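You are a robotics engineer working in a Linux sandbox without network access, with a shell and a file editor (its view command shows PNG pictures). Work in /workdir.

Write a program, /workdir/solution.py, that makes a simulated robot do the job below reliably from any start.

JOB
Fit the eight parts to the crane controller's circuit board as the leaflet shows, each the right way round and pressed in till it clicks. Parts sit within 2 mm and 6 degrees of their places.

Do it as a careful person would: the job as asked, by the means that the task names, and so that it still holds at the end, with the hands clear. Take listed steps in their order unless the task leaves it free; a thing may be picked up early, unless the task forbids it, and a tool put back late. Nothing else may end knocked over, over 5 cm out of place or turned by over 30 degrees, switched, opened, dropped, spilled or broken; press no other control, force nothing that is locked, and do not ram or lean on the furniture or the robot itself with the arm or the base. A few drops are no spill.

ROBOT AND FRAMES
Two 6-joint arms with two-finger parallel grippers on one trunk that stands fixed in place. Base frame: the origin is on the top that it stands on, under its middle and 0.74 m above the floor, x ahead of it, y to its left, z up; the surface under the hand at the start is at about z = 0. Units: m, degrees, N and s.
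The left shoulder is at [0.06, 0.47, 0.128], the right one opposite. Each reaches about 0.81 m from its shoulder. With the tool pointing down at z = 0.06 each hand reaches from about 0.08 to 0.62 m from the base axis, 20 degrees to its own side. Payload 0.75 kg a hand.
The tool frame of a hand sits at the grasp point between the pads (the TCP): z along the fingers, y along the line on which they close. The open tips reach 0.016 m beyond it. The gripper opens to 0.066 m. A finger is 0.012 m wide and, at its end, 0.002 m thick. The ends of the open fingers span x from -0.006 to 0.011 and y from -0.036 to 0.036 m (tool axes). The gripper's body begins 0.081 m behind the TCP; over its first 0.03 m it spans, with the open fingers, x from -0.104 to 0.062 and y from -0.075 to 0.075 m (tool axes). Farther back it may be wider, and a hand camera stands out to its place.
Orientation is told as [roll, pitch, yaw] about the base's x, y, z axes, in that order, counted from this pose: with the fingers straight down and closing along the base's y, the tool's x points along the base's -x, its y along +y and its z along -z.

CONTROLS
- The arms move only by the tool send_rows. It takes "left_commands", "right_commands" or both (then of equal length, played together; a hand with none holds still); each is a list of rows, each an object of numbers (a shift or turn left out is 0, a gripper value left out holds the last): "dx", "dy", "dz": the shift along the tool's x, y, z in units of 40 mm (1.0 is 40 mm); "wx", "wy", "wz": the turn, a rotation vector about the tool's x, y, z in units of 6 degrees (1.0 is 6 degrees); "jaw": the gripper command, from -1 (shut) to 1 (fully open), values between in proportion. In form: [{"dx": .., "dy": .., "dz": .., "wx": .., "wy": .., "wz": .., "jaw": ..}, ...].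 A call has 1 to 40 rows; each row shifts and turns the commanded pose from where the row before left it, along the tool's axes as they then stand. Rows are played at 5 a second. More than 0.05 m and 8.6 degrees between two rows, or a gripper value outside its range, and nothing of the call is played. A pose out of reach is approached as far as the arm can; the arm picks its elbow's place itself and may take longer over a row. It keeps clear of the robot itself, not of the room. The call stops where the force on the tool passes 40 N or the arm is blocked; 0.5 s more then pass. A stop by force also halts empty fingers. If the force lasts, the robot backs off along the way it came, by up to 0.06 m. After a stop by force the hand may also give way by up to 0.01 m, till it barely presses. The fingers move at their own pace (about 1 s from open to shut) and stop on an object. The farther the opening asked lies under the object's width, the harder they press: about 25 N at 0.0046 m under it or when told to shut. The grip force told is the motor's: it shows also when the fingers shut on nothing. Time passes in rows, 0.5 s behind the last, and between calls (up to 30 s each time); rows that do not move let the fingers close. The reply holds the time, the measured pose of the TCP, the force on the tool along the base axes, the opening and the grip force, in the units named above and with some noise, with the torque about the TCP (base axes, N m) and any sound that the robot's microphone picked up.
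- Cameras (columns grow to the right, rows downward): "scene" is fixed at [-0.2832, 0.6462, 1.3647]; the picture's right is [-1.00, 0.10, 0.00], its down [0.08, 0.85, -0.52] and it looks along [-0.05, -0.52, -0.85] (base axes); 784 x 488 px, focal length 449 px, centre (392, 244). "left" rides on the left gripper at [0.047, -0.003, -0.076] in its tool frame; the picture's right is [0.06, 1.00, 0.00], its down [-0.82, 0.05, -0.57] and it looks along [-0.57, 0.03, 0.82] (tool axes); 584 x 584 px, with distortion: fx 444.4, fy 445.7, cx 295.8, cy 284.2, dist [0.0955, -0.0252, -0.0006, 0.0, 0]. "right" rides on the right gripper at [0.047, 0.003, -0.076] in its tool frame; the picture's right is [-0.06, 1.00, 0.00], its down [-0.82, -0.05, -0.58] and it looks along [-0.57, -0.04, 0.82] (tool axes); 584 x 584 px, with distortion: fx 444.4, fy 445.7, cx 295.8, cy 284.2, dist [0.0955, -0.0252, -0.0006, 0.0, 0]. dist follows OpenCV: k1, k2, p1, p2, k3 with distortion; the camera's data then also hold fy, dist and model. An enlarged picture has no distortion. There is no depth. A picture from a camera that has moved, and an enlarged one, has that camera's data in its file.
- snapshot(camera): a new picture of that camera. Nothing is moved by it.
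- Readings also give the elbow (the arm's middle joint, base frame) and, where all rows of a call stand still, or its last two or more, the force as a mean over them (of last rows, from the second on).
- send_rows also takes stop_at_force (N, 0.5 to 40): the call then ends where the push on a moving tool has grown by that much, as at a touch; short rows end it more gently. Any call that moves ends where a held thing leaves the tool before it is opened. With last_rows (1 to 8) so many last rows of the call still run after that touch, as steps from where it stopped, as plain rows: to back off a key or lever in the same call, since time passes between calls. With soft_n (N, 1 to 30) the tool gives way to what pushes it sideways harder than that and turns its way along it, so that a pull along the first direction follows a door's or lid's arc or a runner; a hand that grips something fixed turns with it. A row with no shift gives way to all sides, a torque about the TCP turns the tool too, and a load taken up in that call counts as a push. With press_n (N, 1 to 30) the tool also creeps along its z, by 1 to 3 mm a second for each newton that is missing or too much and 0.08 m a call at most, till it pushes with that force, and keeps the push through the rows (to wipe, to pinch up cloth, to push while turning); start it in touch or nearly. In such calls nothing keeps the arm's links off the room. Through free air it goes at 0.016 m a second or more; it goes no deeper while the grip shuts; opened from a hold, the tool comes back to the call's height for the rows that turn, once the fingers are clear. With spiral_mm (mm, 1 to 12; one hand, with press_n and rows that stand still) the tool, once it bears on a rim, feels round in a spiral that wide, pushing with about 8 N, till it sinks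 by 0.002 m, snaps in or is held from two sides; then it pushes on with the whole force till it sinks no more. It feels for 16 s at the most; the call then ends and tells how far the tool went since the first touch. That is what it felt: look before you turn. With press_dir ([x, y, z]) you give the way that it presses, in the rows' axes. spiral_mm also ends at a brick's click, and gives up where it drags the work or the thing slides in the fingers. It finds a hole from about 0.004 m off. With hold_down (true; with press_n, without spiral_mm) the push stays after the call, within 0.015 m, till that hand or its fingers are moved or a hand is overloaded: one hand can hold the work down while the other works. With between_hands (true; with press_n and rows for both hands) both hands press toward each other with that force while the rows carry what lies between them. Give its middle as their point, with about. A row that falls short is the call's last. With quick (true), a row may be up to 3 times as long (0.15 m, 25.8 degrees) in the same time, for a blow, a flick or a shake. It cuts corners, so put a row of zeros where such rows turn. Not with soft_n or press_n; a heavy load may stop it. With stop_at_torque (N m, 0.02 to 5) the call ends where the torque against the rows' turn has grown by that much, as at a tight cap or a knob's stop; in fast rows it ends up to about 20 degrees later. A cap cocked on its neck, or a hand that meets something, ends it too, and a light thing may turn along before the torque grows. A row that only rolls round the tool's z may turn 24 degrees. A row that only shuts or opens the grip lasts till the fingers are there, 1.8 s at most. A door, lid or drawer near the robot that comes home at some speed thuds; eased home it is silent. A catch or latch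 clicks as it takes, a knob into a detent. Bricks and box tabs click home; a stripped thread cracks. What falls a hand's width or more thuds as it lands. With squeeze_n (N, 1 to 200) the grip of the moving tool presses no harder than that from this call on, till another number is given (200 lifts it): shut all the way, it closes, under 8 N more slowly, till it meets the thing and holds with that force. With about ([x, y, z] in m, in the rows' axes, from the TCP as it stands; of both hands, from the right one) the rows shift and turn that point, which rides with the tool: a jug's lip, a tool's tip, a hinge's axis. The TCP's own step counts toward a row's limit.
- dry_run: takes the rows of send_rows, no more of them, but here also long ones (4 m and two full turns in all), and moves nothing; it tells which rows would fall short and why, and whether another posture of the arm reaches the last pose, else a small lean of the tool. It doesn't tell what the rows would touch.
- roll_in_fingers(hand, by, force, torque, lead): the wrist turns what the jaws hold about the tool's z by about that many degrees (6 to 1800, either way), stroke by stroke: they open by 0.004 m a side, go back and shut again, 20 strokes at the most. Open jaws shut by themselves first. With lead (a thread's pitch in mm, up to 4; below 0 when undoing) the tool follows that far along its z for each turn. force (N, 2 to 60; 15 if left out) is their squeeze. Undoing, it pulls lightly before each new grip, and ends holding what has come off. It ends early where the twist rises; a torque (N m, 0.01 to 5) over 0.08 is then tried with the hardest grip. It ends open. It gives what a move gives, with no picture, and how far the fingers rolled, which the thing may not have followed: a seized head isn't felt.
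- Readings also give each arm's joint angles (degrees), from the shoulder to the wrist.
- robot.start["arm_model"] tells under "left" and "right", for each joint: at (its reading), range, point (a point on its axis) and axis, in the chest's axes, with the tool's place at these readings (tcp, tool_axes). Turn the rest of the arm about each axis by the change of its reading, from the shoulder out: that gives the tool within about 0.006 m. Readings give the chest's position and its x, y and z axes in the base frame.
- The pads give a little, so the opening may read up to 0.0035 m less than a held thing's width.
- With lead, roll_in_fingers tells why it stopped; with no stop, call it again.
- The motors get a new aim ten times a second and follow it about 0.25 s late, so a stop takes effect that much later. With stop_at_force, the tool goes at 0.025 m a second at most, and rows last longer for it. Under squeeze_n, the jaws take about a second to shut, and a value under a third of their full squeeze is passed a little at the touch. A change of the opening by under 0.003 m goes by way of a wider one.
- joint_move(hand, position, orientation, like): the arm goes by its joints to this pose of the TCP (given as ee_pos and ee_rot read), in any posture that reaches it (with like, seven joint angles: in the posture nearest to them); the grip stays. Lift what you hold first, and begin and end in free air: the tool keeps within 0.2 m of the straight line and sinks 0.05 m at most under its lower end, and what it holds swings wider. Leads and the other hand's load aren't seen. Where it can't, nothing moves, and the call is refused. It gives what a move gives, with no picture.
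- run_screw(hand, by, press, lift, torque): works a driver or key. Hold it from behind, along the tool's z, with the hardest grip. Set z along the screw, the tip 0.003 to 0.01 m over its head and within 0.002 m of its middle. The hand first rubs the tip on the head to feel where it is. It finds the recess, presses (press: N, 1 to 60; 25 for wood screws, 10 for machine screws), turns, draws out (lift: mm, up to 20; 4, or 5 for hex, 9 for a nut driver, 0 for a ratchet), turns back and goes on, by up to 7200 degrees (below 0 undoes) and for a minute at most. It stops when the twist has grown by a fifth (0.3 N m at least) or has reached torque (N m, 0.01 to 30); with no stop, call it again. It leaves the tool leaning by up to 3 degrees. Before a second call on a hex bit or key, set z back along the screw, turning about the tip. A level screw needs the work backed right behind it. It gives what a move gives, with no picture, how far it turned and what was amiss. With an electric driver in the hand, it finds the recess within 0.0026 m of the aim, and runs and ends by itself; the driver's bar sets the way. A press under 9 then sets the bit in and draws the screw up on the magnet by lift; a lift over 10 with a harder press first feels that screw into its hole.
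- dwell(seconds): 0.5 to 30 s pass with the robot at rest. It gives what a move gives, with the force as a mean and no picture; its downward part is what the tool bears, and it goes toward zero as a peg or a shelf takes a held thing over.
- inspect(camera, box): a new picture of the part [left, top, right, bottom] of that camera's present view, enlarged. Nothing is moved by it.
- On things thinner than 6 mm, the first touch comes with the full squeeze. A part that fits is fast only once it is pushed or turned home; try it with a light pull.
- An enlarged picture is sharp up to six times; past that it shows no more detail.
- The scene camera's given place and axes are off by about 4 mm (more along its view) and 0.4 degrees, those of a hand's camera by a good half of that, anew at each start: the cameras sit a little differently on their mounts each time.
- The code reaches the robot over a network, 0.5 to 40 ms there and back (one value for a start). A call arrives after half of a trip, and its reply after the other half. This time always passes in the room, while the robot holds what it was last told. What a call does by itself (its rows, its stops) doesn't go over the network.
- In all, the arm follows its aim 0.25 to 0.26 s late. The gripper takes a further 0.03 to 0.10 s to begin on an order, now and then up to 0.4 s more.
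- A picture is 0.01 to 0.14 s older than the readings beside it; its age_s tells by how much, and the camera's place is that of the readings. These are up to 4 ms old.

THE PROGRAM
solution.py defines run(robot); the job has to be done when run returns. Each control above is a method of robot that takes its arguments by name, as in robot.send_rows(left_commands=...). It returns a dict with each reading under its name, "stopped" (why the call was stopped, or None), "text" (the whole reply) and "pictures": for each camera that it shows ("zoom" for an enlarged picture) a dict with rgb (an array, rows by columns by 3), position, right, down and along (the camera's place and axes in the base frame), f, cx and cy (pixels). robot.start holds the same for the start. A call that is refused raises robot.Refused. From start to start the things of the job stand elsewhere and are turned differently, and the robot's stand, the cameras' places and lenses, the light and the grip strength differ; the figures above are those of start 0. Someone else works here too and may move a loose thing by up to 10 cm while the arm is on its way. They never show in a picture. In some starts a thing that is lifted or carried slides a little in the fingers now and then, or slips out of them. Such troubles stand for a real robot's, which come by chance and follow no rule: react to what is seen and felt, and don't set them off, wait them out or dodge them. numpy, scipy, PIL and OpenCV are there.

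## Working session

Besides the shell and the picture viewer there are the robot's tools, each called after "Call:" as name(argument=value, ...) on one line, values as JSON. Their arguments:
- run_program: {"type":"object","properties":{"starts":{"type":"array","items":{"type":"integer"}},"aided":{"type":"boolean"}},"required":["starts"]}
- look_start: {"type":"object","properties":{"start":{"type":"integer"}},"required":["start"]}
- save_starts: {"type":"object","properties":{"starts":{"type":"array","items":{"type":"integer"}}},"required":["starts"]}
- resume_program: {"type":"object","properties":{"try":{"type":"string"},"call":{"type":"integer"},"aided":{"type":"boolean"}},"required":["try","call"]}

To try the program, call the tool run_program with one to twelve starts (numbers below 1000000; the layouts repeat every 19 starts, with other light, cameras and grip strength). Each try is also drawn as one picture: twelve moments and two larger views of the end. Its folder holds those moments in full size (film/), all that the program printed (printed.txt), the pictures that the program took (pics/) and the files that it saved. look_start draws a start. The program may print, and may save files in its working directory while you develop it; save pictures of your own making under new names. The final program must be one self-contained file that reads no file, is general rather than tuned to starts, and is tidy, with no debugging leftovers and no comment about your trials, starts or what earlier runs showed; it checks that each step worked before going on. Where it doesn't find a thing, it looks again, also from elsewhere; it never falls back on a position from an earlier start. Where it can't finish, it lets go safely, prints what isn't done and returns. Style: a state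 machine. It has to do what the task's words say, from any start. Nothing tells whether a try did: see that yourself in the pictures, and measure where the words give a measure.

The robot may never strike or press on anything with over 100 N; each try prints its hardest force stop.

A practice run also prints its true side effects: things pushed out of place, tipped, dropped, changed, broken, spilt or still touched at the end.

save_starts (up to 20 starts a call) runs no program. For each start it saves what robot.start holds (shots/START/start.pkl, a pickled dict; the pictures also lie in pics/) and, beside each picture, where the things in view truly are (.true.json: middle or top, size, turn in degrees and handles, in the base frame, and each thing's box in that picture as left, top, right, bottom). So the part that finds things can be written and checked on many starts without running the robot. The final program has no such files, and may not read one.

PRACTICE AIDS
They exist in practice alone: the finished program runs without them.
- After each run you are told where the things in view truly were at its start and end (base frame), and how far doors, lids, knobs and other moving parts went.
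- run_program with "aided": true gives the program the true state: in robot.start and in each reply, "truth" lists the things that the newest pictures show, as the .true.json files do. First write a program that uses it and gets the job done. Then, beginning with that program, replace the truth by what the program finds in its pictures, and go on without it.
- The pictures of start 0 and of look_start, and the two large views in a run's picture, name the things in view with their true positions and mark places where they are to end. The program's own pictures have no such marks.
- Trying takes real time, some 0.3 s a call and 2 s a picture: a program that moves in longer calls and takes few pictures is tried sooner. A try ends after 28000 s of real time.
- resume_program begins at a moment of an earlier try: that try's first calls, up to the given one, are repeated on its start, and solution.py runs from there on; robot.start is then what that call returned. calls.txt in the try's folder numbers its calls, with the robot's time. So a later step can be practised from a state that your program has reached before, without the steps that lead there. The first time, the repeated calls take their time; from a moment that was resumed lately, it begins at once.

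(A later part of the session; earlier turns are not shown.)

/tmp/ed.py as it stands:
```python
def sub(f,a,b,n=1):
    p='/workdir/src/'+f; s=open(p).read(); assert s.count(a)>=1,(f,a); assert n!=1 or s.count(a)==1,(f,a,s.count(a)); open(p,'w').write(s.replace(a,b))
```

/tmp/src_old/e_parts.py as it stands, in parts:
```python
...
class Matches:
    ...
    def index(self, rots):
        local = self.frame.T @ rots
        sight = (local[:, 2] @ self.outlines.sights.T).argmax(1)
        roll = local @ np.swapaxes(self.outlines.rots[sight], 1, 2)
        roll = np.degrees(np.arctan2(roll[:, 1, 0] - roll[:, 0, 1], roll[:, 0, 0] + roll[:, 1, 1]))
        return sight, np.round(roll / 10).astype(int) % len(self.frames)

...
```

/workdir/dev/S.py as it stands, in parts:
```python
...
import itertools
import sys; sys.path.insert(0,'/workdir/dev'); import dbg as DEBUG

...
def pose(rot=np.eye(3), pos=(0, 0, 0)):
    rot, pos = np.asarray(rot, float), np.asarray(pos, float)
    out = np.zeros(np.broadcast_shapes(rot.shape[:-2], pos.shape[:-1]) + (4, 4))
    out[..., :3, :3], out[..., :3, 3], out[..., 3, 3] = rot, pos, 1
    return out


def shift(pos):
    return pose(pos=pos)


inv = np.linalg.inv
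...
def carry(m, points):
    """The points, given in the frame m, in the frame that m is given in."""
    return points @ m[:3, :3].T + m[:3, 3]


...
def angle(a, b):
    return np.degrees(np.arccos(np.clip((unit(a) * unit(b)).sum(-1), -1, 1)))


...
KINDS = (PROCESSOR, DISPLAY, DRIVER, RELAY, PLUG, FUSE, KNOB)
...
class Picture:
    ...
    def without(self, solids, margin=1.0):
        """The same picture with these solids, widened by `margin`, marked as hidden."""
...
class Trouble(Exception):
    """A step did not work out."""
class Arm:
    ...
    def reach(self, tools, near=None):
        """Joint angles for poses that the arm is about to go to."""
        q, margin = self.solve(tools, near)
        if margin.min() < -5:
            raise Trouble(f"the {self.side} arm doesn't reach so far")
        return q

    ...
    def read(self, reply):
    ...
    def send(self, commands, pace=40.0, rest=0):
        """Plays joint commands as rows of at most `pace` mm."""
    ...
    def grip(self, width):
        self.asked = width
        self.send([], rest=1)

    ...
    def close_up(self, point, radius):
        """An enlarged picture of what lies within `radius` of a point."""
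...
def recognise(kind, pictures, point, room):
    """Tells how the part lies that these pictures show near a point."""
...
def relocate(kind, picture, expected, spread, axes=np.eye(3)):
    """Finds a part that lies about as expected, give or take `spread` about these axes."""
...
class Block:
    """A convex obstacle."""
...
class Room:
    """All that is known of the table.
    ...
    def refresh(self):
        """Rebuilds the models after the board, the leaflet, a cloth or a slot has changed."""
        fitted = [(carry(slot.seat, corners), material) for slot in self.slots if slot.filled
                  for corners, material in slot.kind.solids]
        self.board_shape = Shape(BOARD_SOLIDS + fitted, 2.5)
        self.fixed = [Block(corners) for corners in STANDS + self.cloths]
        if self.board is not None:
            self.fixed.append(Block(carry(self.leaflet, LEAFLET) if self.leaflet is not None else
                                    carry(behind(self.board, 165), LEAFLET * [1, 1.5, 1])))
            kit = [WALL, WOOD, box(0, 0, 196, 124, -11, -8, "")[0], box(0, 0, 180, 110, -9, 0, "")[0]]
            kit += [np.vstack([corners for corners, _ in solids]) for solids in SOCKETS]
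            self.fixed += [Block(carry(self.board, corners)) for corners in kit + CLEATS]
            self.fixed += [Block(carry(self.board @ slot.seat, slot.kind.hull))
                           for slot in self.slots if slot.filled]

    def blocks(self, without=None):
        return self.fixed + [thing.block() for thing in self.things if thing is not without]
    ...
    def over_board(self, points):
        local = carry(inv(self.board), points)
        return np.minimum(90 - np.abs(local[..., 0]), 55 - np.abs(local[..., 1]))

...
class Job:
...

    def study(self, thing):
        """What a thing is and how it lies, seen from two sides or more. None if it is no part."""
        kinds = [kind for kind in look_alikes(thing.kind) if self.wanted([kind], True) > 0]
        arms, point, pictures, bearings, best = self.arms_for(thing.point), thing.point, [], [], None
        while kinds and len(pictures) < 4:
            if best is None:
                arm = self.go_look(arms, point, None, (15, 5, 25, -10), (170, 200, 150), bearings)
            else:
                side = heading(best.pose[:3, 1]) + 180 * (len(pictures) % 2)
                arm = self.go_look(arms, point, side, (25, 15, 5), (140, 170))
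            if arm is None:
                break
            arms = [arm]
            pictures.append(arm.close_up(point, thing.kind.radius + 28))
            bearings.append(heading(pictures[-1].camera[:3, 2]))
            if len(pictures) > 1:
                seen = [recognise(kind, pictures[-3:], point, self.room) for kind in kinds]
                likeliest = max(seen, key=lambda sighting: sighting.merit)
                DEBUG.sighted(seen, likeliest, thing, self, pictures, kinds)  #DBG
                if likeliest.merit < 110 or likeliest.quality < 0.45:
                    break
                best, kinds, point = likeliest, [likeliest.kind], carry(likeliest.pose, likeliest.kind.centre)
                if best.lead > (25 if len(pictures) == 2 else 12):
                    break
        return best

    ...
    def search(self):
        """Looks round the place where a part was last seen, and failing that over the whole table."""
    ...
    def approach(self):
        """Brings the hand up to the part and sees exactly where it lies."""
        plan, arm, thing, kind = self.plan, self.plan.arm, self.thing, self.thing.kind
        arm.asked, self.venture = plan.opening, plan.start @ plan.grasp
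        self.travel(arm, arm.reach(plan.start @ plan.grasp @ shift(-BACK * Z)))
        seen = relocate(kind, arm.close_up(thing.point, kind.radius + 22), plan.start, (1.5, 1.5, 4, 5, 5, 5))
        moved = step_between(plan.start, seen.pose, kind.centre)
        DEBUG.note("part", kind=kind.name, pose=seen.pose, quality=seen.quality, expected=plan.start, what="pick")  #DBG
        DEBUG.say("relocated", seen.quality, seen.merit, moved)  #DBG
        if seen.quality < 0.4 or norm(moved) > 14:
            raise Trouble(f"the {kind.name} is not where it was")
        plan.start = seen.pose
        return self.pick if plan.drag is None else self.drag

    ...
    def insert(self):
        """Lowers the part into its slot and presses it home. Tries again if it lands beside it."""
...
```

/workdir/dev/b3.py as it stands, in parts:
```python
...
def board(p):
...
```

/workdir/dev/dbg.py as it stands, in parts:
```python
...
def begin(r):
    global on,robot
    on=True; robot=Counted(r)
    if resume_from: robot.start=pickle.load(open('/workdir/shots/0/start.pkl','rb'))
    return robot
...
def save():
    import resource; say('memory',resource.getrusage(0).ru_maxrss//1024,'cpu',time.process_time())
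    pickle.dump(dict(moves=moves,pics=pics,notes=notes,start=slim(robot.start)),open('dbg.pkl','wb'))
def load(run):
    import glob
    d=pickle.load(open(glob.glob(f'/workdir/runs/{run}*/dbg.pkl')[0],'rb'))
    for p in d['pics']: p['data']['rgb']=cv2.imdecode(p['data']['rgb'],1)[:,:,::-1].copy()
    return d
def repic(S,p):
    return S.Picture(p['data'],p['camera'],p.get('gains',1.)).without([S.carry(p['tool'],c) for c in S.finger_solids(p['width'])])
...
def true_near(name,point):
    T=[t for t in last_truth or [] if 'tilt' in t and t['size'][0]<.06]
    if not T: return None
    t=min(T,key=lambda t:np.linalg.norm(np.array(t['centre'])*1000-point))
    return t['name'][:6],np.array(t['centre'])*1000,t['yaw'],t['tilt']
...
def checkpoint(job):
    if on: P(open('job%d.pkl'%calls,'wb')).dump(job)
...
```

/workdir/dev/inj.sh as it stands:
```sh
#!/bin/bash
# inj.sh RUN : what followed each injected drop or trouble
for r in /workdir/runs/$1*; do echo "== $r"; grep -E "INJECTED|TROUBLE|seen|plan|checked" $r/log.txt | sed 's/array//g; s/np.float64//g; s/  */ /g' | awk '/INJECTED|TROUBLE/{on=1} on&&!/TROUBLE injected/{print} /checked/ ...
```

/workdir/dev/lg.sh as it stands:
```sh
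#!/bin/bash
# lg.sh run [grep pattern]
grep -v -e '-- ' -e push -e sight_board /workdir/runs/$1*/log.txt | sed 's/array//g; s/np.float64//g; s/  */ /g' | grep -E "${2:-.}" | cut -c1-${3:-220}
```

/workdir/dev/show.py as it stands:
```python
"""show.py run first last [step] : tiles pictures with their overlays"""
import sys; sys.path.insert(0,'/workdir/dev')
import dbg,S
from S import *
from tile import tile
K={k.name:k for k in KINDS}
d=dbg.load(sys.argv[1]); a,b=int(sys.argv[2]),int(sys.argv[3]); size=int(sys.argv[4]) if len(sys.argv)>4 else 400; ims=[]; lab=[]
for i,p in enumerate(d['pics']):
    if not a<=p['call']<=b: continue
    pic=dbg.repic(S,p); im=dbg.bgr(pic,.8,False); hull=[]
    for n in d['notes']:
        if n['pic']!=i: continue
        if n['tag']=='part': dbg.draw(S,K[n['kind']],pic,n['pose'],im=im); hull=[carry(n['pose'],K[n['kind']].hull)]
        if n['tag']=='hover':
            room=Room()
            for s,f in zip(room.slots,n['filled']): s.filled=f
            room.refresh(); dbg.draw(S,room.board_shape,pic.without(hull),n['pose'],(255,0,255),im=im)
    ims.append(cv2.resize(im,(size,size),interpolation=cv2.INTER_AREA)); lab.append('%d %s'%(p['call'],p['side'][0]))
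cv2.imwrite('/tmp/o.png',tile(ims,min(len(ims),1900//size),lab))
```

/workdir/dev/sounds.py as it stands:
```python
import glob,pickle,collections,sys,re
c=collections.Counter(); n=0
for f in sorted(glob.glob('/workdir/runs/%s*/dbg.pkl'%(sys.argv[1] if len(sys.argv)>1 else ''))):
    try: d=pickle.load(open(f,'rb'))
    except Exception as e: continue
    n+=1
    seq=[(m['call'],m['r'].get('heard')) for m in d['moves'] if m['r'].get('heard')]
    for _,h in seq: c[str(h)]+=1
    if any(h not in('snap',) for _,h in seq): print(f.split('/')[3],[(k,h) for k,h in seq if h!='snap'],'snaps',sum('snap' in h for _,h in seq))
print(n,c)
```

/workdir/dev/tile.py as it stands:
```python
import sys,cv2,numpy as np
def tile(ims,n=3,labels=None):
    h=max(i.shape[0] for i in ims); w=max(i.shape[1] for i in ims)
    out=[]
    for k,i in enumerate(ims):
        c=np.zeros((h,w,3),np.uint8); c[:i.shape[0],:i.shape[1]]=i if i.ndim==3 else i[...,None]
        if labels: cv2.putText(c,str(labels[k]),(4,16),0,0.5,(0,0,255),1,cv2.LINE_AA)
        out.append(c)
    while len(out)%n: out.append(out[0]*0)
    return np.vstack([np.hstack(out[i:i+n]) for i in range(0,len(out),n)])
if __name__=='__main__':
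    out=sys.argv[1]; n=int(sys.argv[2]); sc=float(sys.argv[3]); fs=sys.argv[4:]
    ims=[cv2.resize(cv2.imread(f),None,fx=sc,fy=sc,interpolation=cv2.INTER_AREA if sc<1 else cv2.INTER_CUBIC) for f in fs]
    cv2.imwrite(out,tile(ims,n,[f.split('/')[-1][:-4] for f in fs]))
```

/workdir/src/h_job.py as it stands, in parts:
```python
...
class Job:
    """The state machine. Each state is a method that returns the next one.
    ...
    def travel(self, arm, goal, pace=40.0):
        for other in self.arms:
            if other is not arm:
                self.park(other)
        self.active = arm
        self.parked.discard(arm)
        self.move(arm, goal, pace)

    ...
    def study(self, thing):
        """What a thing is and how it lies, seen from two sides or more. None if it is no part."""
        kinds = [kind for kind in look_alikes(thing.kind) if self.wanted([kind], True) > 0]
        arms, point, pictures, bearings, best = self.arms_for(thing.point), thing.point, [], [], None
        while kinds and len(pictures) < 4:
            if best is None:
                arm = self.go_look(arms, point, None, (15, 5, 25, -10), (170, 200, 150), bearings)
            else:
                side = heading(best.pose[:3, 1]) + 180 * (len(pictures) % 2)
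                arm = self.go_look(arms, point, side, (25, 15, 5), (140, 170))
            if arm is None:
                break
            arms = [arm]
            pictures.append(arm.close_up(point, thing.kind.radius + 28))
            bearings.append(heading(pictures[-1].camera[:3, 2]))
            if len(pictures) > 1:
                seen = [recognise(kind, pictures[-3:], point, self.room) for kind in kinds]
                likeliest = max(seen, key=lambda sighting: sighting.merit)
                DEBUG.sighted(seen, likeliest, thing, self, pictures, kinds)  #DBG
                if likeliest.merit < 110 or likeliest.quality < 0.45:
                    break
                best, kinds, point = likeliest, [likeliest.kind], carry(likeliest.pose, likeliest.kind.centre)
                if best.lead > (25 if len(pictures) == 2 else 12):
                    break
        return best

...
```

```bash
cd /workdir; dev/lg.sh 042_start31 | grep -v candid | cut -c1-170 | head -60
```

```text
[648 1042s] seen [('speed ', 136, 72, 0.55)] (([ 193., -142., 36.]), 60, 90, 'low 25.7') TRUE ('speed ', ([ 197., -140., 35.]), -118.0, 90)
[648 1042s] plan speed knob right drag [-12.42 -46.36 0. ]
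[650 1051s] relocated 0.72 185.13 [-0.03 -0.36 0.02 0.93 0.87 1.61]
[653 1055s] drag [-0. -0. 0.] [-1.62 -2.52 -2.21] [0.9 0.8 4.2]
[654 1056s] drag [-0.96 -3.57 0. ] [-1.01 0.44 -2.43] [2.3 5.2 8.4]
[655 1056s] drag [-1.91 -7.13 0. ] [-1.18 1.51 -2.36] [1.5 5.7 9. ]
[656 1057s] drag [ -2.87 -10.7 0. ] [-2.18 0.06 -2.29] [ 0.8 3.4 10.2]
[657 1058s] drag [ -3.82 -14.27 0. ] [-3.01 -0.4 -2.92] [ 0.3 3.7 10.5]
[658 1058s] drag [ -4.78 -17.83 0. ] [-4.79 -3.13 -7.44] [0. 2. 1.6]
[664 1067s] seen [('speed ', -25, 25, 0.21)] (([ 189., -140., 32.]), 44, 90, 'low 22.3') TRUE ('cartri', ([ 162., -157., 36.]), -90.0, 1)
[674 1088s] seen [('speed ', 110, 74, 0.52)] (([ 192., -142., 35.]), 90, 87, 'low 24.9') TRUE ('speed ', ([ 196., -140., 35.]), -114.0, 87)
[674 1088s] plan speed knob right drag [-12.42 -46.36 0. ]
[676 1095s] relocated 0.71 204.69 [-0.12 -0.03 -0.11 0.68 0.79 0.88]
[678 1098s] drag [-0. -0. 0.] [-0.85 -1.32 -1.63] [0.9 1.2 5.3]
[679 1098s] drag [-0.96 -3.57 0. ] [-0.48 0.57 -2.15] [2.5 5.7 7.9]
[680 1099s] drag [-1.91 -7.13 0. ] [-0.42 1.35 -1.99] [2.4 4.8 9.7]
[681 1100s] drag [ -2.87 -10.7 0. ] [-1.44 0.63 -1.82] [0.9 3.9 9.3]
[682 1100s] drag [ -3.82 -14.27 0. ] [-3.04 -0.94 -2.84] [-0.7 3.2 9.7]
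[683 1101s] drag [ -4.78 -17.83 0. ] [-3.08 -0.45 -3.27] [0.5 4.2 8.9]
[684 1102s] drag [ -5.73 -21.4 0. ] [-4.24 -2.15 -7.3 ] [-0.1 1.8 2.7]
[690 1109s] seen [('speed ', 68, 50, 0.45)] (([ 188., -152., 35.]), -119, 90, 'low 25.0') TRUE ('speed ', ([ 192., -150., 35.]), 62.0, 90)
[700 1126s] seen [('speed ', 114, 84, 0.51)] (([ 189., -151., 35.]), -118, 91, 'low 25.3') TRUE ('speed ', ([ 192., -150., 35.]), 62.0, 90)
[700 1126s] plan speed knob right down at [ 185. -262. 15.] rest 0 width 20 28 slant 31 54 roll 5
[702 1138s] relocated 0.66 161.52 [-0.34 -0.8 -0.2 -0.07 -0.23 1. ]
[703 1140s] reach [ 1.41 -0.22 -1.77] [ 1.5 -0.4 5.4]
[705 1142s] reach [-0.28 0.14 -1.43] [ 2.1 -2.6 9.9]
[706 1143s] gripped 18.00 20
[708 1144s] held 0.62 59.88 [ 0.14 -0.31 -0.13 1.11 0.16 -0.07]
[710 1151s] down [-0.13 -0.49 -0.19 0. -0.31 3.51] [-3.1 -0.4 12.8]
[717 1159s] seen [('speed ', 183, 99, 0.66)] (([ 187., -264., 21.]), 32, 0, 'low 13.5') TRUE ('speed ', ([ 192., -263., 21.]), 18.0, 0)
[717 1159s] plan speed knob right fits width 20 35 slant 0 0 
[719 1163s] relocated 0.77 258.12 [-0.04 -0.4 -0.05 -0.2 0.45 -0.13]
[721 1166s] reach [ 0.76 -0.47 -0.66] [1.4 0.1 2.9]
[722 1167s] gripped 18.40 20
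[724 1168s] held 0.76 171.94 [-0.19 0.38 -0.03 0.12 0.34 0.05]
[727 1174s] held 0.67 126.52 [ 0.03 -0.98 -0.34 0.09 -0.04 -0.48]
[727 1174s] board 0.41 602 [ 0.1 -0.07 -0.22 -0.29 -0.59 -0.07]
[731 1180s] dipped [-0.29 -0. -0.59 0.62 -0.37 3.98] [1.3 0.7 3.8] None
[741 1188s] board 0.45 723 [ 0.05 -0.13 -0.15 -0.11 -0.75 -0.07]
[741 1188s] checked speed 0.65 [0.17 1.64 0.55 0.05 0.02 0.1 ] True ('speed ', ([ 162., -123., 40.]), 164.0, 0)
[743 1194s] board 0.47 1641 [-0.01 -0.13 -0.11 -0.23 -0.53 -0.12]
[743 1194s] checked proce 0.73 [-0.15 1.1 0.04 -0.24 -0.32 0.13] None ('proces', ([162., -31., 33.]), -90.0, 0)
[743 1194s] checked displ 0.67 [-0.37 0.21 -0.18 0.18 -0.23 -0.7 ] None ('displa', ([216., -31., 35.]), -90.0, 0)
[743 1194s] checked motor 0.69 [ 0.37 0.21 -0.24 -0.41 0.22 0.81] None ('motor ', ([216., -85., 37.]), -90.0, 0)
[743 1194s] checked motor 0.79 [ 0.06 0.07 0.23 -0.08 0.08 0.98] None ('motor ', ([162., -85., 37.]), -90.0, 0)
[743 1194s] checked relay 0.77 [ 0.2 -0.2 -0.19 -0.26 0.16 0.34] None ('relay', ([ 216., -124., 39.]), -90.0, 0)
[743 1194s] checked termi 0.59 [ 2.8 -0.45 0.19 -0.37 0.43 -0.21] None ('termin', ([ 216., -158., 36.]), -90.0, 3)
[743 1194s] checked cartr 0.49 [ 0.65 -0.25 -0.06 0.06 0.24 -0.13] None ('cartri', ([ 162., -158., 36.]), -90.0, 1)
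[743 1194s] checked speed 0.71 [-1.07 -1.39 -1.18 0.27 0.04 0.24] None ('speed ', ([ 162., -123., 40.]), 164.0, 0)
[744 1199s] memory 341 cpu 31.56
```

```bash
cd /workdir; grep -n "def without" -A16 src/c_vision.py; cat > /tmp/e6.py <<'EOF'
exec(open('/tmp/ed.py').read())
sub('f_room.py','''            self.fixed += [Block(carry(self.board @ slot.seat, slot.kind.hull))
                           for slot in self.slots if slot.filled]

''','''            self.fixed += [Block(corners) for corners in self.fitted()]

    def fitted(self):
        return [carry(self.board @ slot.seat, slot.kind.hull) for slot in self.slots if slot.filled]

''')
sub('h_job.py','''    def study(self, thing):''','''    def close_up(self, arm, point, radius):
        """An enlarged picture of a place, less the fitted parts that stand before it."""
        picture = arm.close_up(point, radius)
        eye = picture.camera[:3, 3]
        return picture.without([hull for hull in self.room.fitted() if (hull.mean(0) - point) @ (eye - point) > 0])

    def study(self, thing):''')
sub('h_job.py','pictures.append(arm.close_up(point, thing.kind.radius + 28))','pictures.append(self.close_up(arm, point, thing.kind.radius + 28))')
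sub('h_job.py','relocate(kind, arm.close_up(thing.point, kind.radius + 22), plan.start','relocate(kind, self.close_up(arm, thing.point, kind.radius + 22), plan.start')
EOF
python /tmp/e6.py; python dev/build.py lib; cat > /tmp/q2.py <<'EOF'
import sys; sys.path.insert(0,'/workdir/dev')
import dbg,S
from S import *
K={k.name:k for k in KINDS}
for run in sys.argv[1:]:
  d=dbg.load(run)
  for n in d['notes']:
    if n['tag']!='examine': continue
    room=Room(); room.board=n['board']; 
    if room.over_board(n['point'])<0: continue
    hv=[m for m in d['notes'] if m['tag']=='hover' and m['call']<=n['call']]
    filled=hv[-1]['filled'] if hv else [True]*7+[False]
    kind=K[n['kinds'][0]]; first=[i for i,s in enumerate(room.slots) if s.kind is kind and not filled[i]][0]
    for s in room.slots[:first]: s.filled=True
    room.refresh(); out=[]
    pics=[dbg.repic(S,d['pics'][i]) for i in n['pics']]
    for mask in (0,1):
        ps=[p.without([h for h in room.fitted() if mask and (h.mean(0)-n['point'])@(p.camera[:3,3]-n['point'])>0]) for p in pics]
        s=recognise(kind,ps,n['point'],room); out.append((round(s.merit),round(s.lead),round(float(s.quality),2),carry(s.pose,kind.centre).round().tolist(),round(angle(s.pose[:3,2],Z))))
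    dbg.last_truth=d['pics'][n['pics'][-1]]['truth']
    print(run,n['call'],kind.name[:5],*out,dbg.true_near('',n['point'])[1:],flush=True)
EOF
(timeout 550 python /tmp/q2.py 040_start31 042_start31 > /tmp/a0.txt 2>&1 & timeout 550 python /tmp/q2.py 039_start33 039_start26 027_start26 028_start36 039_start36 > /tmp/a1.txt 2>&1; wait); cat /tmp/a0.txt /tmp/a1.txt | sed 's/array//g; s/\.0//g; s/  */ /g'
```

```text
94:    def without(self, solids, margin=1.0):
95-        """The same picture with these solids, widened by `margin`, marked as hidden."""
96-        other = copy.copy(self)
97-        other.free = self.free.copy()
98-        for corners in solids:
99-            local = carry(inv(self.camera), corners)
100-            if local[:, 2].max() > 20:
101-                local[:, 2] = np.maximum(local[:, 2], 8)
102-                outline = cv2.convexHull(np.clip(self.project(local), -3e4, 3e4).astype(np.int32))
103-                cv2.fillConvexPoly(other.free, outline, 0)
104-                cv2.polylines(other.free, [outline], True, 0, int(2 * margin * self.f / local[:, 2].max()) + 3)
105-        return other
106-
107-
108-def white_balance(pictures):
109-    """The gains for red, green and blue that make the table in these pictures a middle grey."""
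110-    colours = np.vstack([picture.blurred(1.5)[picture.free > 0][::7] for picture in pictures])
040_start31 648 speed (122, 62, 0.53, [193, -142, 35], 90) (133, 60, 0.65, [193, -142, 35], 90) (([ 197., -140., 35.]), -118, 90)
040_start31 655 speed (113, 85, 0.51, [193, -142, 35], 91) (112, 75, 0.61, [193, -142, 35], 91) (([ 197., -140., 35.]), -118, 90)
040_start31 663 speed (192, 93, 0.68, [192, -139, 35], 89) (187, 94, 0.7, [192, -139, 35], 89) (([ 196., -139., 35.]), -118, 90)
040_start31 672 speed (191, 105, 0.67, [192, -139, 36], 89) (186, 104, 0.69, [192, -139, 35], 89) (([ 196., -139., 35.]), -118, 90)
040_start31 679 speed (110, 56, 0.54, [193, -141, 35], 90) (115, 59, 0.61, [193, -141, 35], 90) (([ 196., -139., 35.]), -118, 90)
040_start31 689 speed (114, 57, 0.55, [192, -141, 35], 90) (120, 62, 0.62, [192, -141, 35], 90) (([ 196., -139., 35.]), -118, 90)
040_start31 697 speed (195, 100, 0.69, [192, -139, 35], 89) (187, 103, 0.7, [192, -139, 36], 89) (([ 196., -139., 35.]), -118, 90)
040_start31 708 speed (206, 101, 0.71, [193, -141, 36], 90) (210, 105, 0.75, [193, -141, 36], 90) (([ 197., -139., 35.]), -118, 90)
040_start31 715 speed (94, 86, 0.47, [194, -140, 35], 91) (104, 74, 0.58, [194, -140, 35], 91) (([ 197., -139., 35.]), -118, 90)
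040_start31 725 speed (108, 54, 0.52, [194, -141, 35], 90) (118, 65, 0.62, [194, -141, 35], 90) (([ 197., -139., 35.]), -118, 90)
040_start31 791 speed (175, 78, 0.65, [193, -139, 35], 89) (189, 95, 0.69, [193, -139, 35], 89) (([ 197., -139., 35.]), -118, 90)
040_start31 798 speed (112, 60, 0.55, [193, -141, 35], 90) (117, 66, 0.61, [193, -141, 35], 90) (([ 197., -139., 35.]), -118, 90)
040_start31 806 speed (198, 110, 0.68, [193, -139, 35], 89) (194, 119, 0.69, [193, -139, 35], 89) (([ 197., -139., 35.]), -118, 90)
040_start31 816 speed (111, 62, 0.54, [194, -141, 35], 90) (117, 67, 0.62, [194, -141, 35], 90) (([ 197., -139., 35.]), -118, 90)
040_start31 823 speed (94, 91, 0.47, [194, -140, 35], 91) (106, 81, 0.59, [194, -140, 35], 91) (([ 197., -139., 35.]), -118, 90)
042_start31 648 speed (137, 74, 0.56, [193, -142, 36], 90) (143, 63, 0.66, [193, -142, 35], 90) (([ 197., -140., 35.]), -118, 90)
042_start31 664 speed (-25, 18, 0.21, [189, -140, 32], 90) (95, 97, 0.65, [193, -141, 35], 87) (([ 162., -157., 36.]), -90, 1)
042_start31 674 speed (111, 75, 0.52, [192, -142, 35], 87) (125, 72, 0.61, [192, -142, 35], 87) (([ 196., -140., 35.]), -114, 87)
042_start31 690 speed (65, 50, 0.44, [188, -152, 35], 91) (86, 37, 0.56, [188, -152, 35], 91) (([ 192., -150., 35.]), 62, 90)
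042_start31 700 speed (115, 86, 0.51, [189, -151, 35], 91) (134, 67, 0.67, [189, -151, 35], 91) (([ 192., -150., 35.]), 62, 90)
Traceback (most recent call last):
 File "/tmp/q2.py", line 13, in <module>
 kind=K[n['kinds'][0]]; first=[i for i,s in enumerate(room.slots) if s.kind is kind and not filled[i]][0]
 ~~~~~~~~~~~~~~~~~~~~~~~~~~~~~~~~~~~~~~~~~~~~~~~~~~~~~~~~~~~~~~~~~~~~~~~~^^^
IndexError: list index out of range
```

```bash
cd /workdir; cat > /tmp/q3.py <<'EOF'
import glob,re,numpy as np,collections
T=collections.defaultdict(list);F=collections.defaultdict(list)
for f in sorted(glob.glob('/workdir/runs/0[1-4]*/log.txt')):
    if int(f.split('/')[3][:3])<17: continue
    for l in open(f):
        if ' seen [' not in l or 'TRUE (' not in l: continue
        l=l.replace('array','').replace('np.float64','')
        seen=eval(re.search(r'seen (\[.*?\]) ',l).group(1)); b=max(seen,key=lambda s:s[1])
        pts=re.findall(r'\(\[([-\d., ]+)\]\)',l); p,q=[np.array(eval(x)) for x in pts[:2]]
        tk=re.search(r"TRUE \('(.{3})",l).group(1)
        ok=tk==b[0][:3] and np.linalg.norm(p-q)<14
        (T if ok else F)[b[0]].append((b[1],b[3]))
for k in T:
    t=np.array(T[k]); print(k,len(t),'true low',sorted(T[k])[:5],'| false high',len(F[k]),sorted(F[k])[::-1][:7])
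EOF
python /tmp/q3.py
```

```text
relay 244 true low [(178, 0.7), (180, 0.68), (184, 0.66), (188, 0.68), (189, 0.68)] | false high 6 [(71, 0.46), (6, 0.21), (-13, 0.25), (-38, 0.19), (-54, 0.16), (-120, 0.03)]
cartri 80 true low [(175, 0.48), (183, 0.56), (184, 0.55), (186, 0.76), (189, 0.62)] | false high 4 [(75, 0.4), (-38, 0.22), (-52, 0.07), (-60, 0.01)]
termin 86 true low [(97, 0.33), (208, 0.64), (210, 0.63), (231, 0.74), (236, 0.77)] | false high 8 [(182, 0.52), (69, 0.44), (56, 0.23), (8, 0.15), (-48, 0.28), (-142, 0.05), (-143, 0.19)]
displa 168 true low [(13, 0.25), (65, 0.39), (113, 0.46), (118, 0.36), (162, 0.4)] | false high 4 [(609, 0.83), (591, 0.81), (81, 0.23), (-11, 0.25)]
speed  112 true low [(68, 0.45), (93, 0.47), (95, 0.47), (107, 0.47), (108, 0.47)] | false high 9 [(20, 0.32), (-25, 0.21), (-91, 0.03), (-109, 0.12), (-110, 0.08), (-114, 0.11), (-145, 0.13)]
proces 119 true low [(399, 0.7), (401, 0.67), (402, 0.67), (403, 0.67), (407, 0.68)] | false high 7 [(-50, 0.23), (-64, 0.24), (-108, 0.22), (-199, 0.11), (-235, 0.14), (-270, 0.17), (-361, 0.09)]
motor  312 true low [(267, 0.56), (271, 0.55), (273, 0.73), (287, 0.59), (287, 0.73)] | false high 9 [(378, 0.61), (344, 0.66), (335, 0.66), (326, 0.62), (-53, 0.17), (-104, 0.12), (-143, 0.16)]
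```

```bash
cd /workdir; python - <<'EOF'
exec(open('/tmp/ed.py').read())
sub('h_job.py','likeliest.merit < 110','likeliest.merit < 85')
EOF
cat > dev/x_drop3.py <<'EOF'

import random
_dropped, _line_up = set(), Job.line_up
_rng = [None]
def line_up(self):
    plan, arm = self.plan, self.plan.arm
    if _rng[0] is None: _rng[0] = random.Random(int(abs(self.room.board[0, 3] * 1000)))
    rng = _rng[0]
    k = self.room.slots.index(self.slot)
    if k not in _dropped and k >= 3 and not DEBUG.resume_from:
        _dropped.add(k)
        if rng.random() < 0.75:
            seat = (self.room.board @ self.slot.seat)[:3, 3]
            to = carry(self.room.board, np.array([rng.uniform(-35, 62), rng.uniform(-14, 14), 0]))
            hover = shift((to - seat) * [1, 1, 0] + 46 * Z) @ plan.goal @ inv(self.held)
            self.travel(arm, arm.reach(hover), 25.0)
            arm.grip(plan.width + 8); arm.send([], rest=2); arm.grip(0)
            DEBUG.say('INJECTED', self.slot.kind.name, arm.reply.get('heard'), arm.width)
            DEBUG.checkpoint(self)
            raise Trouble('injected')
    return _line_up(self)
Job.line_up = line_up


_run = run
def run(robot):
    try:
        _run(DEBUG.begin(robot))
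    finally:
        DEBUG.save()
EOF
python dev/build.py dev dev/x_drop3.py
```

```text
(no output)
```

Call:
run_program(starts=[108,111,119,120], aided=true)

```text
start 108: the program ran to its end; ended at 837 s after 517 calls; force stops 0; side effects: none; picture: runs/043_start108/film.png
truly, at the start (base frame, m): processor module middle [0.124, 0.135, 0.008], turned -116.0 degrees; display module middle [0.459, 0.148, 0.01], turned 10.0 degrees; motor driver middle [0.264, 0.258, 0.012], turned 119.0 degrees; motor driver middle [0.327, 0.164, 0.026], turned 142.0 degrees; relay middle [0.192, -0.303, 0.014], turned 40.0 degrees; terminal plug middle [0.291, -0.166, 0.025], turned -16.0 degrees; cartridge fuse middle [0.386, -0.022, 0.025], turned 124.0 degrees; controller circuit board middle [0.288, -0.035, 0.028], turned -90.0 degrees; circuit kit board middle [0.3, -0.035, 0.009], turned -90.0 degrees; teal club t-shirt middle [0.401, 0.381, 0.038], its own corners (two of the hem, then the upper outer ends) [[0.319, 0.394, 0.002], [0.411, 0.408, 0.002], [0.42, 0.281, 0.001], [0.345, 0.457, 0.002]], the middle of its top edge [0.491, 0.322, 0.001], 16% lying open; circuit leaflet middle [0.571, 0.019, 0.133], turned -90.0 degrees; teal club t-shirt middle [0.404, -0.507, 0.035], its own corners (two of the hem, then the upper outer ends) [[0.43, -0.55, 0.001], [0.393, -0.51, 0.001], [0.429, -0.397, 0.001], [0.438, -0.477, 0.001]], the middle of its top edge [0.423, -0.483, 0.066], 16% lying open
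truly, at the end (base frame, m): processor module middle [0.261, 0.02, 0.033], turned -90.0 degrees; display module middle [0.315, 0.02, 0.035], turned -90.0 degrees; motor driver middle [0.261, -0.036, 0.037], turned -90.0 degrees; motor driver middle [0.315, -0.036, 0.037], turned -89.0 degrees; relay middle [0.315, -0.074, 0.039], turned -90.0 degrees; terminal plug middle [0.316, -0.108, 0.036], turned -90.0 degrees; cartridge fuse middle [0.262, -0.108, 0.036], turned -90.0 degrees; speed knob middle [0.261, -0.074, 0.04], turned 15.0 degrees; teal club t-shirt middle [0.401, 0.381, 0.038], its own corners (two of the hem, then the upper outer ends) [[0.319, 0.394, 0.002], [0.411, 0.408, 0.002], [0.42, 0.281, 0.001], [0.345, 0.457, 0.002]], the middle of its top edge [0.491, 0.322, 0.001], 16% lying open; teal club t-shirt middle [0.404, -0.507, 0.035], its own corners (two of the hem, then the upper outer ends) [[0.43, -0.55, 0.001], [0.393, -0.51, 0.001], [0.429, -0.397, 0.001], [0.438, -0.477, 0.001]], the middle of its top edge [0.423, -0.483, 0.066], 16% lying open; folded club t-shirt middle [0.09, -0.713, 0.031], turned -89.0 degrees; folded club t-shirt middle [0.098, -0.708, 0.01], turned -91.0 degrees; controller circuit board middle [0.287, -0.036, 0.028], turned -90.0 degrees; circuit kit board middle [0.3, -0.035, 0.009], turned -90.0 degrees
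truly, parts that move: brown carton back bottom flap turns from 90 (shut) to 0 (open) degrees: 0 at the start, 0 to 0 on the way, 0 at the end; brown carton back wall turns from 90 (shut) to 0 (open) degrees: 178 at the start, 178 to 178 on the way, 178 at the end; brown carton right bottom flap turns from 90 (shut) to 0 (open) degrees: -0 at the start, -0 to -0 on the way, -0 at the end
Setback: injected
Setback: injected
Setback: injected
All eight parts are fitted.

start 111: the program ran to its end; ended at 545 s after 312 calls; force stops 0; side effects: none; picture: runs/043_start111/film.png
truly, at the start (base frame, m): processor module middle [0.178, 0.25, 0.008], turned -148.0 degrees; display module middle [0.355, -0.019, 0.024], turned -38.0 degrees; motor driver middle [0.266, 0.259, 0.011], turned 42.0 degrees; motor driver middle [0.148, 0.092, 0.026], turned -152.0 degrees; relay middle [0.253, -0.219, 0.027], turned -103.0 degrees; cartridge fuse middle [0.132, -0.008, 0.025], turned 37.0 degrees; speed knob middle [0.336, -0.163, 0.021], turned 133.0 degrees; controller circuit board middle [0.238, -0.035, 0.028], turned -90.0 degrees; circuit kit board middle [0.25, -0.035, 0.009], turned -90.0 degrees; teal club t-shirt middle [0.351, 0.381, 0.038], its own corners (two of the hem, then the upper outer ends) [[0.269, 0.394, 0.002], [0.361, 0.408, 0.002], [0.37, 0.281, 0.001], [0.295, 0.457, 0.002]], the middle of its top edge [0.441, 0.322, 0.001], 16% lying open; circuit leaflet middle [0.513, 0.001, 0.133], turned -90.0 degrees
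truly, at the end (base frame, m): processor module middle [0.211, 0.02, 0.033], turned -90.0 degrees; display module middle [0.265, 0.02, 0.035], turned -90.0 degrees; motor driver middle [0.14, -0.025, 0.026], turned 27.0 degrees; motor driver middle [0.266, -0.035, 0.037], turned -90.0 degrees; relay middle [0.253, -0.219, 0.027], turned -103.0 degrees; speed knob middle [0.336, -0.163, 0.021], turned 133.0 degrees; teal club t-shirt middle [0.351, 0.381, 0.038], its own corners (two of the hem, then the upper outer ends) [[0.269, 0.394, 0.002], [0.361, 0.408, 0.002], [0.37, 0.281, 0.001], [0.295, 0.457, 0.002]], the middle of its top edge [0.441, 0.322, 0.001], 16% lying open; teal club t-shirt middle [0.354, -0.506, 0.035], its own corners (two of the hem, then the upper outer ends) [[0.381, -0.55, 0.001], [0.343, -0.51, 0.001], [0.379, -0.396, 0.001], [0.388, -0.477, 0.001]], the middle of its top edge [0.373, -0.483, 0.066], 16% lying open; folded club t-shirt middle [0.04, -0.713, 0.031], turned -89.0 degrees; folded club t-shirt middle [0.049, -0.708, 0.01], turned -91.0 degrees; controller circuit board middle [0.238, -0.035, 0.028], turned -90.0 degrees; circuit kit board middle [0.25, -0.035, 0.009], turned -90.0 degrees
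Setback: injected
Not fitted: motor driver, relay, terminal plug, cartridge fuse, speed knob

start 119: the program ran to its end; ended at 717 s after 452 calls; force stops 0; side effects: none; picture: runs/043_start119/film.png
truly, at the start (base frame, m): processor module middle [0.3, -0.062, 0.022], turned -7.0 degrees; display module middle [0.357, 0.23, 0.01], turned 132.0 degrees; motor driver middle [0.341, 0.002, 0.012], turned -173.0 degrees; relay middle [0.282, -0.193, 0.027], turned -149.0 degrees; terminal plug middle [0.23, -0.336, 0.011], turned -27.0 degrees; cartridge fuse middle [0.296, 0.029, 0.025], turned 130.0 degrees; speed knob middle [0.311, -0.114, 0.021], turned 59.0 degrees; controller circuit board middle [0.188, -0.035, 0.028], turned -90.0 degrees; circuit kit board middle [0.2, -0.035, 0.009], turned -90.0 degrees; circuit leaflet middle [0.476, -0.073, 0.133], turned -92.0 degrees; teal club t-shirt middle [0.304, -0.506, 0.035], its own corners (two of the hem, then the upper outer ends) [[0.331, -0.55, 0.001], [0.293, -0.51, 0.001], [0.329, -0.396, 0.001], [0.338, -0.477, 0.001]], the middle of its top edge [0.323, -0.483, 0.066], 16% lying open; teal club t-shirt middle [0.301, 0.381, 0.038], its own corners (two of the hem, then the upper outer ends) [[0.219, 0.394, 0.002], [0.311, 0.408, 0.002], [0.32, 0.281, 0.001], [0.245, 0.457, 0.002]], the middle of its top edge [0.391, 0.322, 0.001], 16% lying open
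truly, at the end (base frame, m): processor module middle [0.162, 0.02, 0.033], turned -90.0 degrees; display module middle [0.216, 0.02, 0.035], turned -90.0 degrees; motor driver middle [0.162, -0.035, 0.037], turned -90.0 degrees; motor driver middle [0.216, -0.035, 0.037], turned -90.0 degrees; relay middle [0.216, -0.073, 0.039], turned -90.0 degrees; terminal plug middle [0.216, -0.107, 0.036], turned -90.0 degrees; cartridge fuse middle [0.162, -0.107, 0.036], turned 90.0 degrees; speed knob middle [0.162, -0.073, 0.04], turned 90.0 degrees; teal club t-shirt middle [0.301, 0.381, 0.038], its own corners (two of the hem, then the upper outer ends) [[0.219, 0.394, 0.002], [0.311, 0.408, 0.002], [0.32, 0.281, 0.001], [0.245, 0.457, 0.002]], the middle of its top edge [0.391, 0.322, 0.001], 16% lying open; teal club t-shirt middle [0.304, -0.506, 0.035], its own corners (two of the hem, then the upper outer ends) [[0.331, -0.55, 0.001], [0.293, -0.51, 0.001], [0.329, -0.396, 0.001], [0.338, -0.477, 0.001]], the middle of its top edge [0.323, -0.483, 0.066], 16% lying open; folded club t-shirt middle [-0.01, -0.713, 0.031], turned -89.0 degrees; controller circuit board middle [0.188, -0.035, 0.028], turned -90.0 degrees; folded club t-shirt middle [-0.001, -0.708, 0.01], turned -91.0 degrees; circuit kit board middle [0.2, -0.035, 0.009], turned -90.0 degrees
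Setback: injected
Setback: injected
Setback: injected
Setback: injected
Setback: injected
All eight parts are fitted.

start 120: the program ran to its end; ended at 725 s after 470 calls; force stops 0; side effects: none; picture: runs/043_start120/film.png
truly, at the start (base frame, m): display module middle [0.178, 0.091, 0.024], turned 31.0 degrees; motor driver middle [0.193, -0.084, 0.026], turned 26.0 degrees; motor driver middle [0.414, 0.105, 0.026], turned 33.0 degrees; cartridge fuse middle [0.271, 0.037, 0.025], turned 75.0 degrees; controller circuit board middle [0.288, -0.085, 0.028], turned -90.0 degrees; circuit leaflet middle [0.552, -0.039, 0.133], turned -90.0 degrees; circuit kit board middle [0.3, -0.085, 0.009], turned -90.0 degrees; teal club t-shirt middle [0.401, 0.331, 0.038], its own corners (two of the hem, then the upper outer ends) [[0.319, 0.344, 0.002], [0.411, 0.358, 0.002], [0.42, 0.231, 0.001], [0.345, 0.407, 0.002]], the middle of its top edge [0.491, 0.272, 0.001], 16% lying open; teal club t-shirt middle [0.404, -0.556, 0.035], its own corners (two of the hem, then the upper outer ends) [[0.431, -0.6, 0.001], [0.393, -0.56, 0.001], [0.429, -0.446, 0.001], [0.438, -0.527, 0.001]], the middle of its top edge [0.423, -0.533, 0.066], 16% lying open
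truly, at the end (base frame, m): processor module middle [0.262, -0.03, 0.033], turned -90.0 degrees; display module middle [0.316, -0.03, 0.035], turned -90.0 degrees; motor driver middle [0.316, -0.085, 0.037], turned -90.0 degrees; motor driver middle [0.262, -0.085, 0.037], turned -90.0 degrees; relay middle [0.316, -0.124, 0.039], turned -90.0 degrees; terminal plug middle [0.316, -0.157, 0.036], turned -90.0 degrees; cartridge fuse middle [0.262, -0.157, 0.036], turned -90.0 degrees; speed knob middle [0.262, -0.123, 0.04], turned -46.0 degrees; teal club t-shirt middle [0.401, 0.331, 0.038], its own corners (two of the hem, then the upper outer ends) [[0.319, 0.344, 0.002], [0.411, 0.358, 0.002], [0.42, 0.231, 0.001], [0.345, 0.407, 0.002]], the middle of its top edge [0.491, 0.272, 0.001], 16% lying open; teal club t-shirt middle [0.404, -0.556, 0.035], its own corners (two of the hem, then the upper outer ends) [[0.431, -0.6, 0.001], [0.393, -0.56, 0.001], [0.429, -0.446, 0.001], [0.438, -0.527, 0.001]], the middle of its top edge [0.423, -0.533, 0.066], 16% lying open; controller circuit board middle [0.288, -0.085, 0.028], turned -90.0 degrees; circuit kit board middle [0.3, -0.085, 0.009], turned -90.0 degrees; folded club t-shirt middle [0.09, -0.763, 0.031], turned -89.0 degrees; folded club t-shirt middle [0.099, -0.758, 0.01], turned -91.0 degrees
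truly, parts that move: brown carton front bottom flap turns from 90 (shut) to 0 (open) degrees: 0 at the start, 0 to 0 on the way, 0 at the end
Setback: injected
Setback: injected
Setback: injected
All eight parts are fitted.
```

```bash
cd /workdir; python dev/sounds.py 043; dev/lg.sh 043_start111 | awk '/INJECTED/{f=1} f' | cut -c1-250 | head -30; dev/inj.sh 043 150 | grep -c drag
```

```text
4 Counter({'snap': 27})
[204 349s] INJECTED motor driver None 0.00
[204 349s] TROUBLE injected 
[212 364s] candidates blue [158. 238.] 0.10 black [210. -8.] 0.08 green [251. -18.] 0.08 green [251. -50.] 0.07 green [221. -18.] 0.07 green [221. -50.] 0.07 green [281. -18.] 0.06 green [281. -50.] 0.06 green [251. 14.]
[230 394s] candidates black [212. 52.] 0.12 black [365. 220.] 0.10 blue [158. 238.] 0.10 black [428. 215.] 0.07 black [188. 220.] 0.05 black [245. 398.] 0.05 yellow [ 328. -172.] 0.05 black [260. 375.] 0.05 black [300. 3
[233 404s] route [-10.5, -16.5, -17.4, -4.0, 2.0]
[249 435s] candidates black [212. 52.] 0.12 yellow [400. 435.] 0.11 orange [538. 222.] 0.10 black [365. 220.] 0.10 blue [158. 238.] 0.10 black [ 378. -448.] 0.07 black [428. 215.] 0.07 black [188. 220.] 0.05 black [245. 
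[254 452s] seen [('motor ', -83, 20, 0.14)] (([471., 219., 17.]), -161, 93, 'low 5.1') TRUE ('displa', ([265., 20., 35.]), -90.0, 0)
[271 476s] candidates yellow [400. 435.] 0.11 orange [538. 222.] 0.10 black [365. 220.] 0.10 blue [158. 238.] 0.10 black [210. 52.] 0.09 black [265. 50.] 0.07 black [135. 220.] 0.06 black [245. 395.] 0.05 green [ 492. -2
[274 483s] route [-35.4, -30.3, -25.9, -13.1, 0.4]
[289 504s] candidates yellow [400. 435.] 0.11 orange [538. 222.] 0.10 black [365. 220.] 0.10 blue [158. 238.] 0.10 black [210. 52.] 0.09 black [135. 220.] 0.06 black [178. 58.] 0.06 black [245. 395.] 0.05 black [ 362. -2
[294 514s] seen [('motor ', -35, 11, 0.38)] (([571., 234., 27.]), -17, 47, 'low 10.8') TRUE ('displa', ([265., 20., 35.]), -90.0, 0)
[311 542s] candidates black [212. 52.] 0.13 yellow [400. 435.] 0.11 black [362. 220.] 0.10 blue [158. 238.] 0.10 black [428. 215.] 0.06 black [245. 395.] 0.05 black [190. 220.] 0.05 black [ 362. -290.] 0.05 green [ 492. 
[312 545s] memory 436 cpu 91.35
2
```

```bash
cd /workdir; c=$(grep INJECTED runs/043_start111/log.txt | sed 's/\[\([0-9]*\).*/\1/'); echo $c; timeout 200 python dev/show.py 043_start111 $c $((c+8)) 600
```

```text
204
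```

View /tmp/o.png

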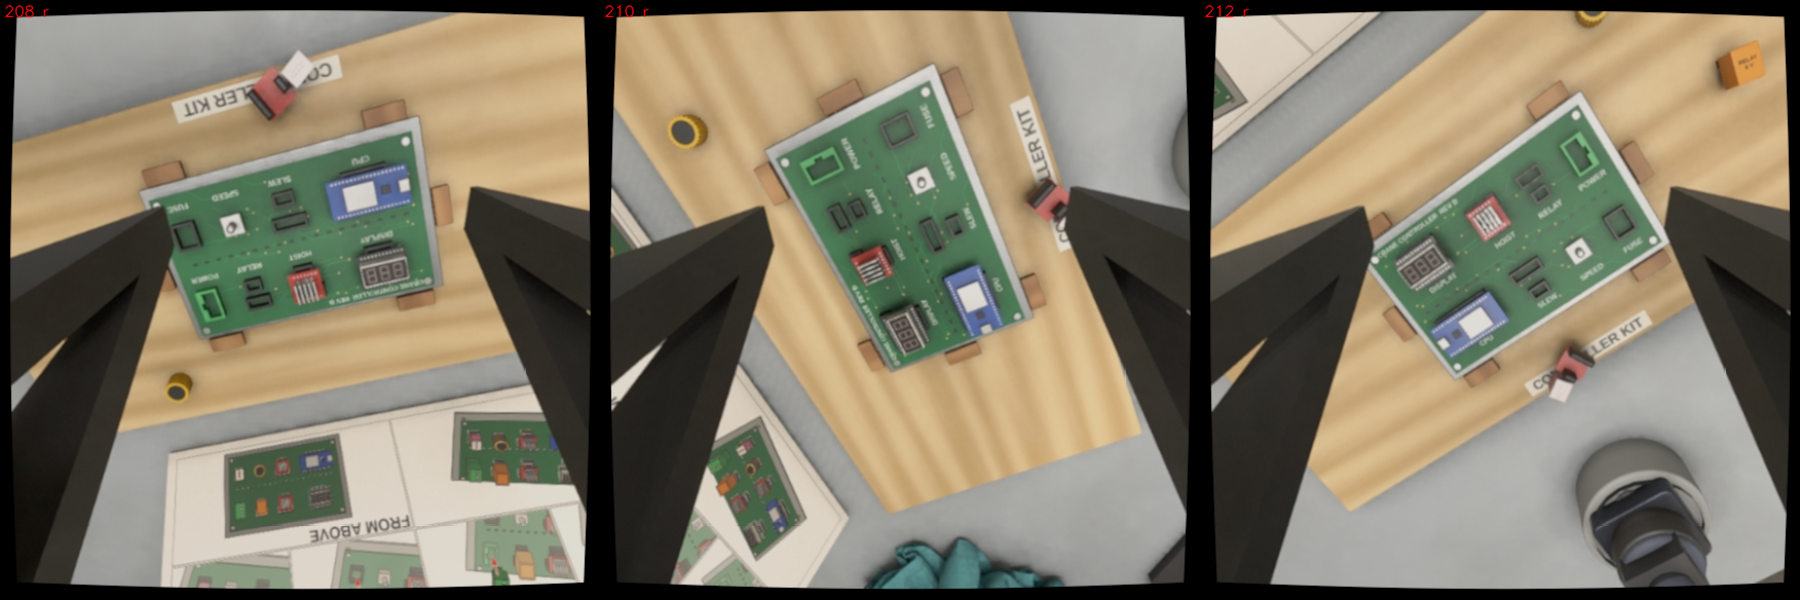

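```bash
cd /workdir; ls; wc -l src/*.py; ls runs | tail -20; df -h . | tail -1; free -m
```

```text
dev
pics
runs
shots
solution.py
src
start0
v
   160 src/a_geom.py
   184 src/b_model.py
   291 src/c_vision.py
   328 src/d_arm.py
   219 src/e_parts.py
   273 src/f_room.py
   305 src/g_plan.py
   557 src/h_job.py
  2317 total
037_start59
038_start10
038_start59
038_start8
039_start26
039_start31
039_start33
039_start36
040_start31
041_start100
041_start101
041_start102
041_start103
041_start104
041_start105
042_start31
043_start108
043_start111
043_start119
043_start120
/dev/vda        252G  4.8G   77G   6% /
               total        used        free      shared  buff/cache   available
Mem:            3984         361        3437          13         415        3623
Swap:              0           0           0
```

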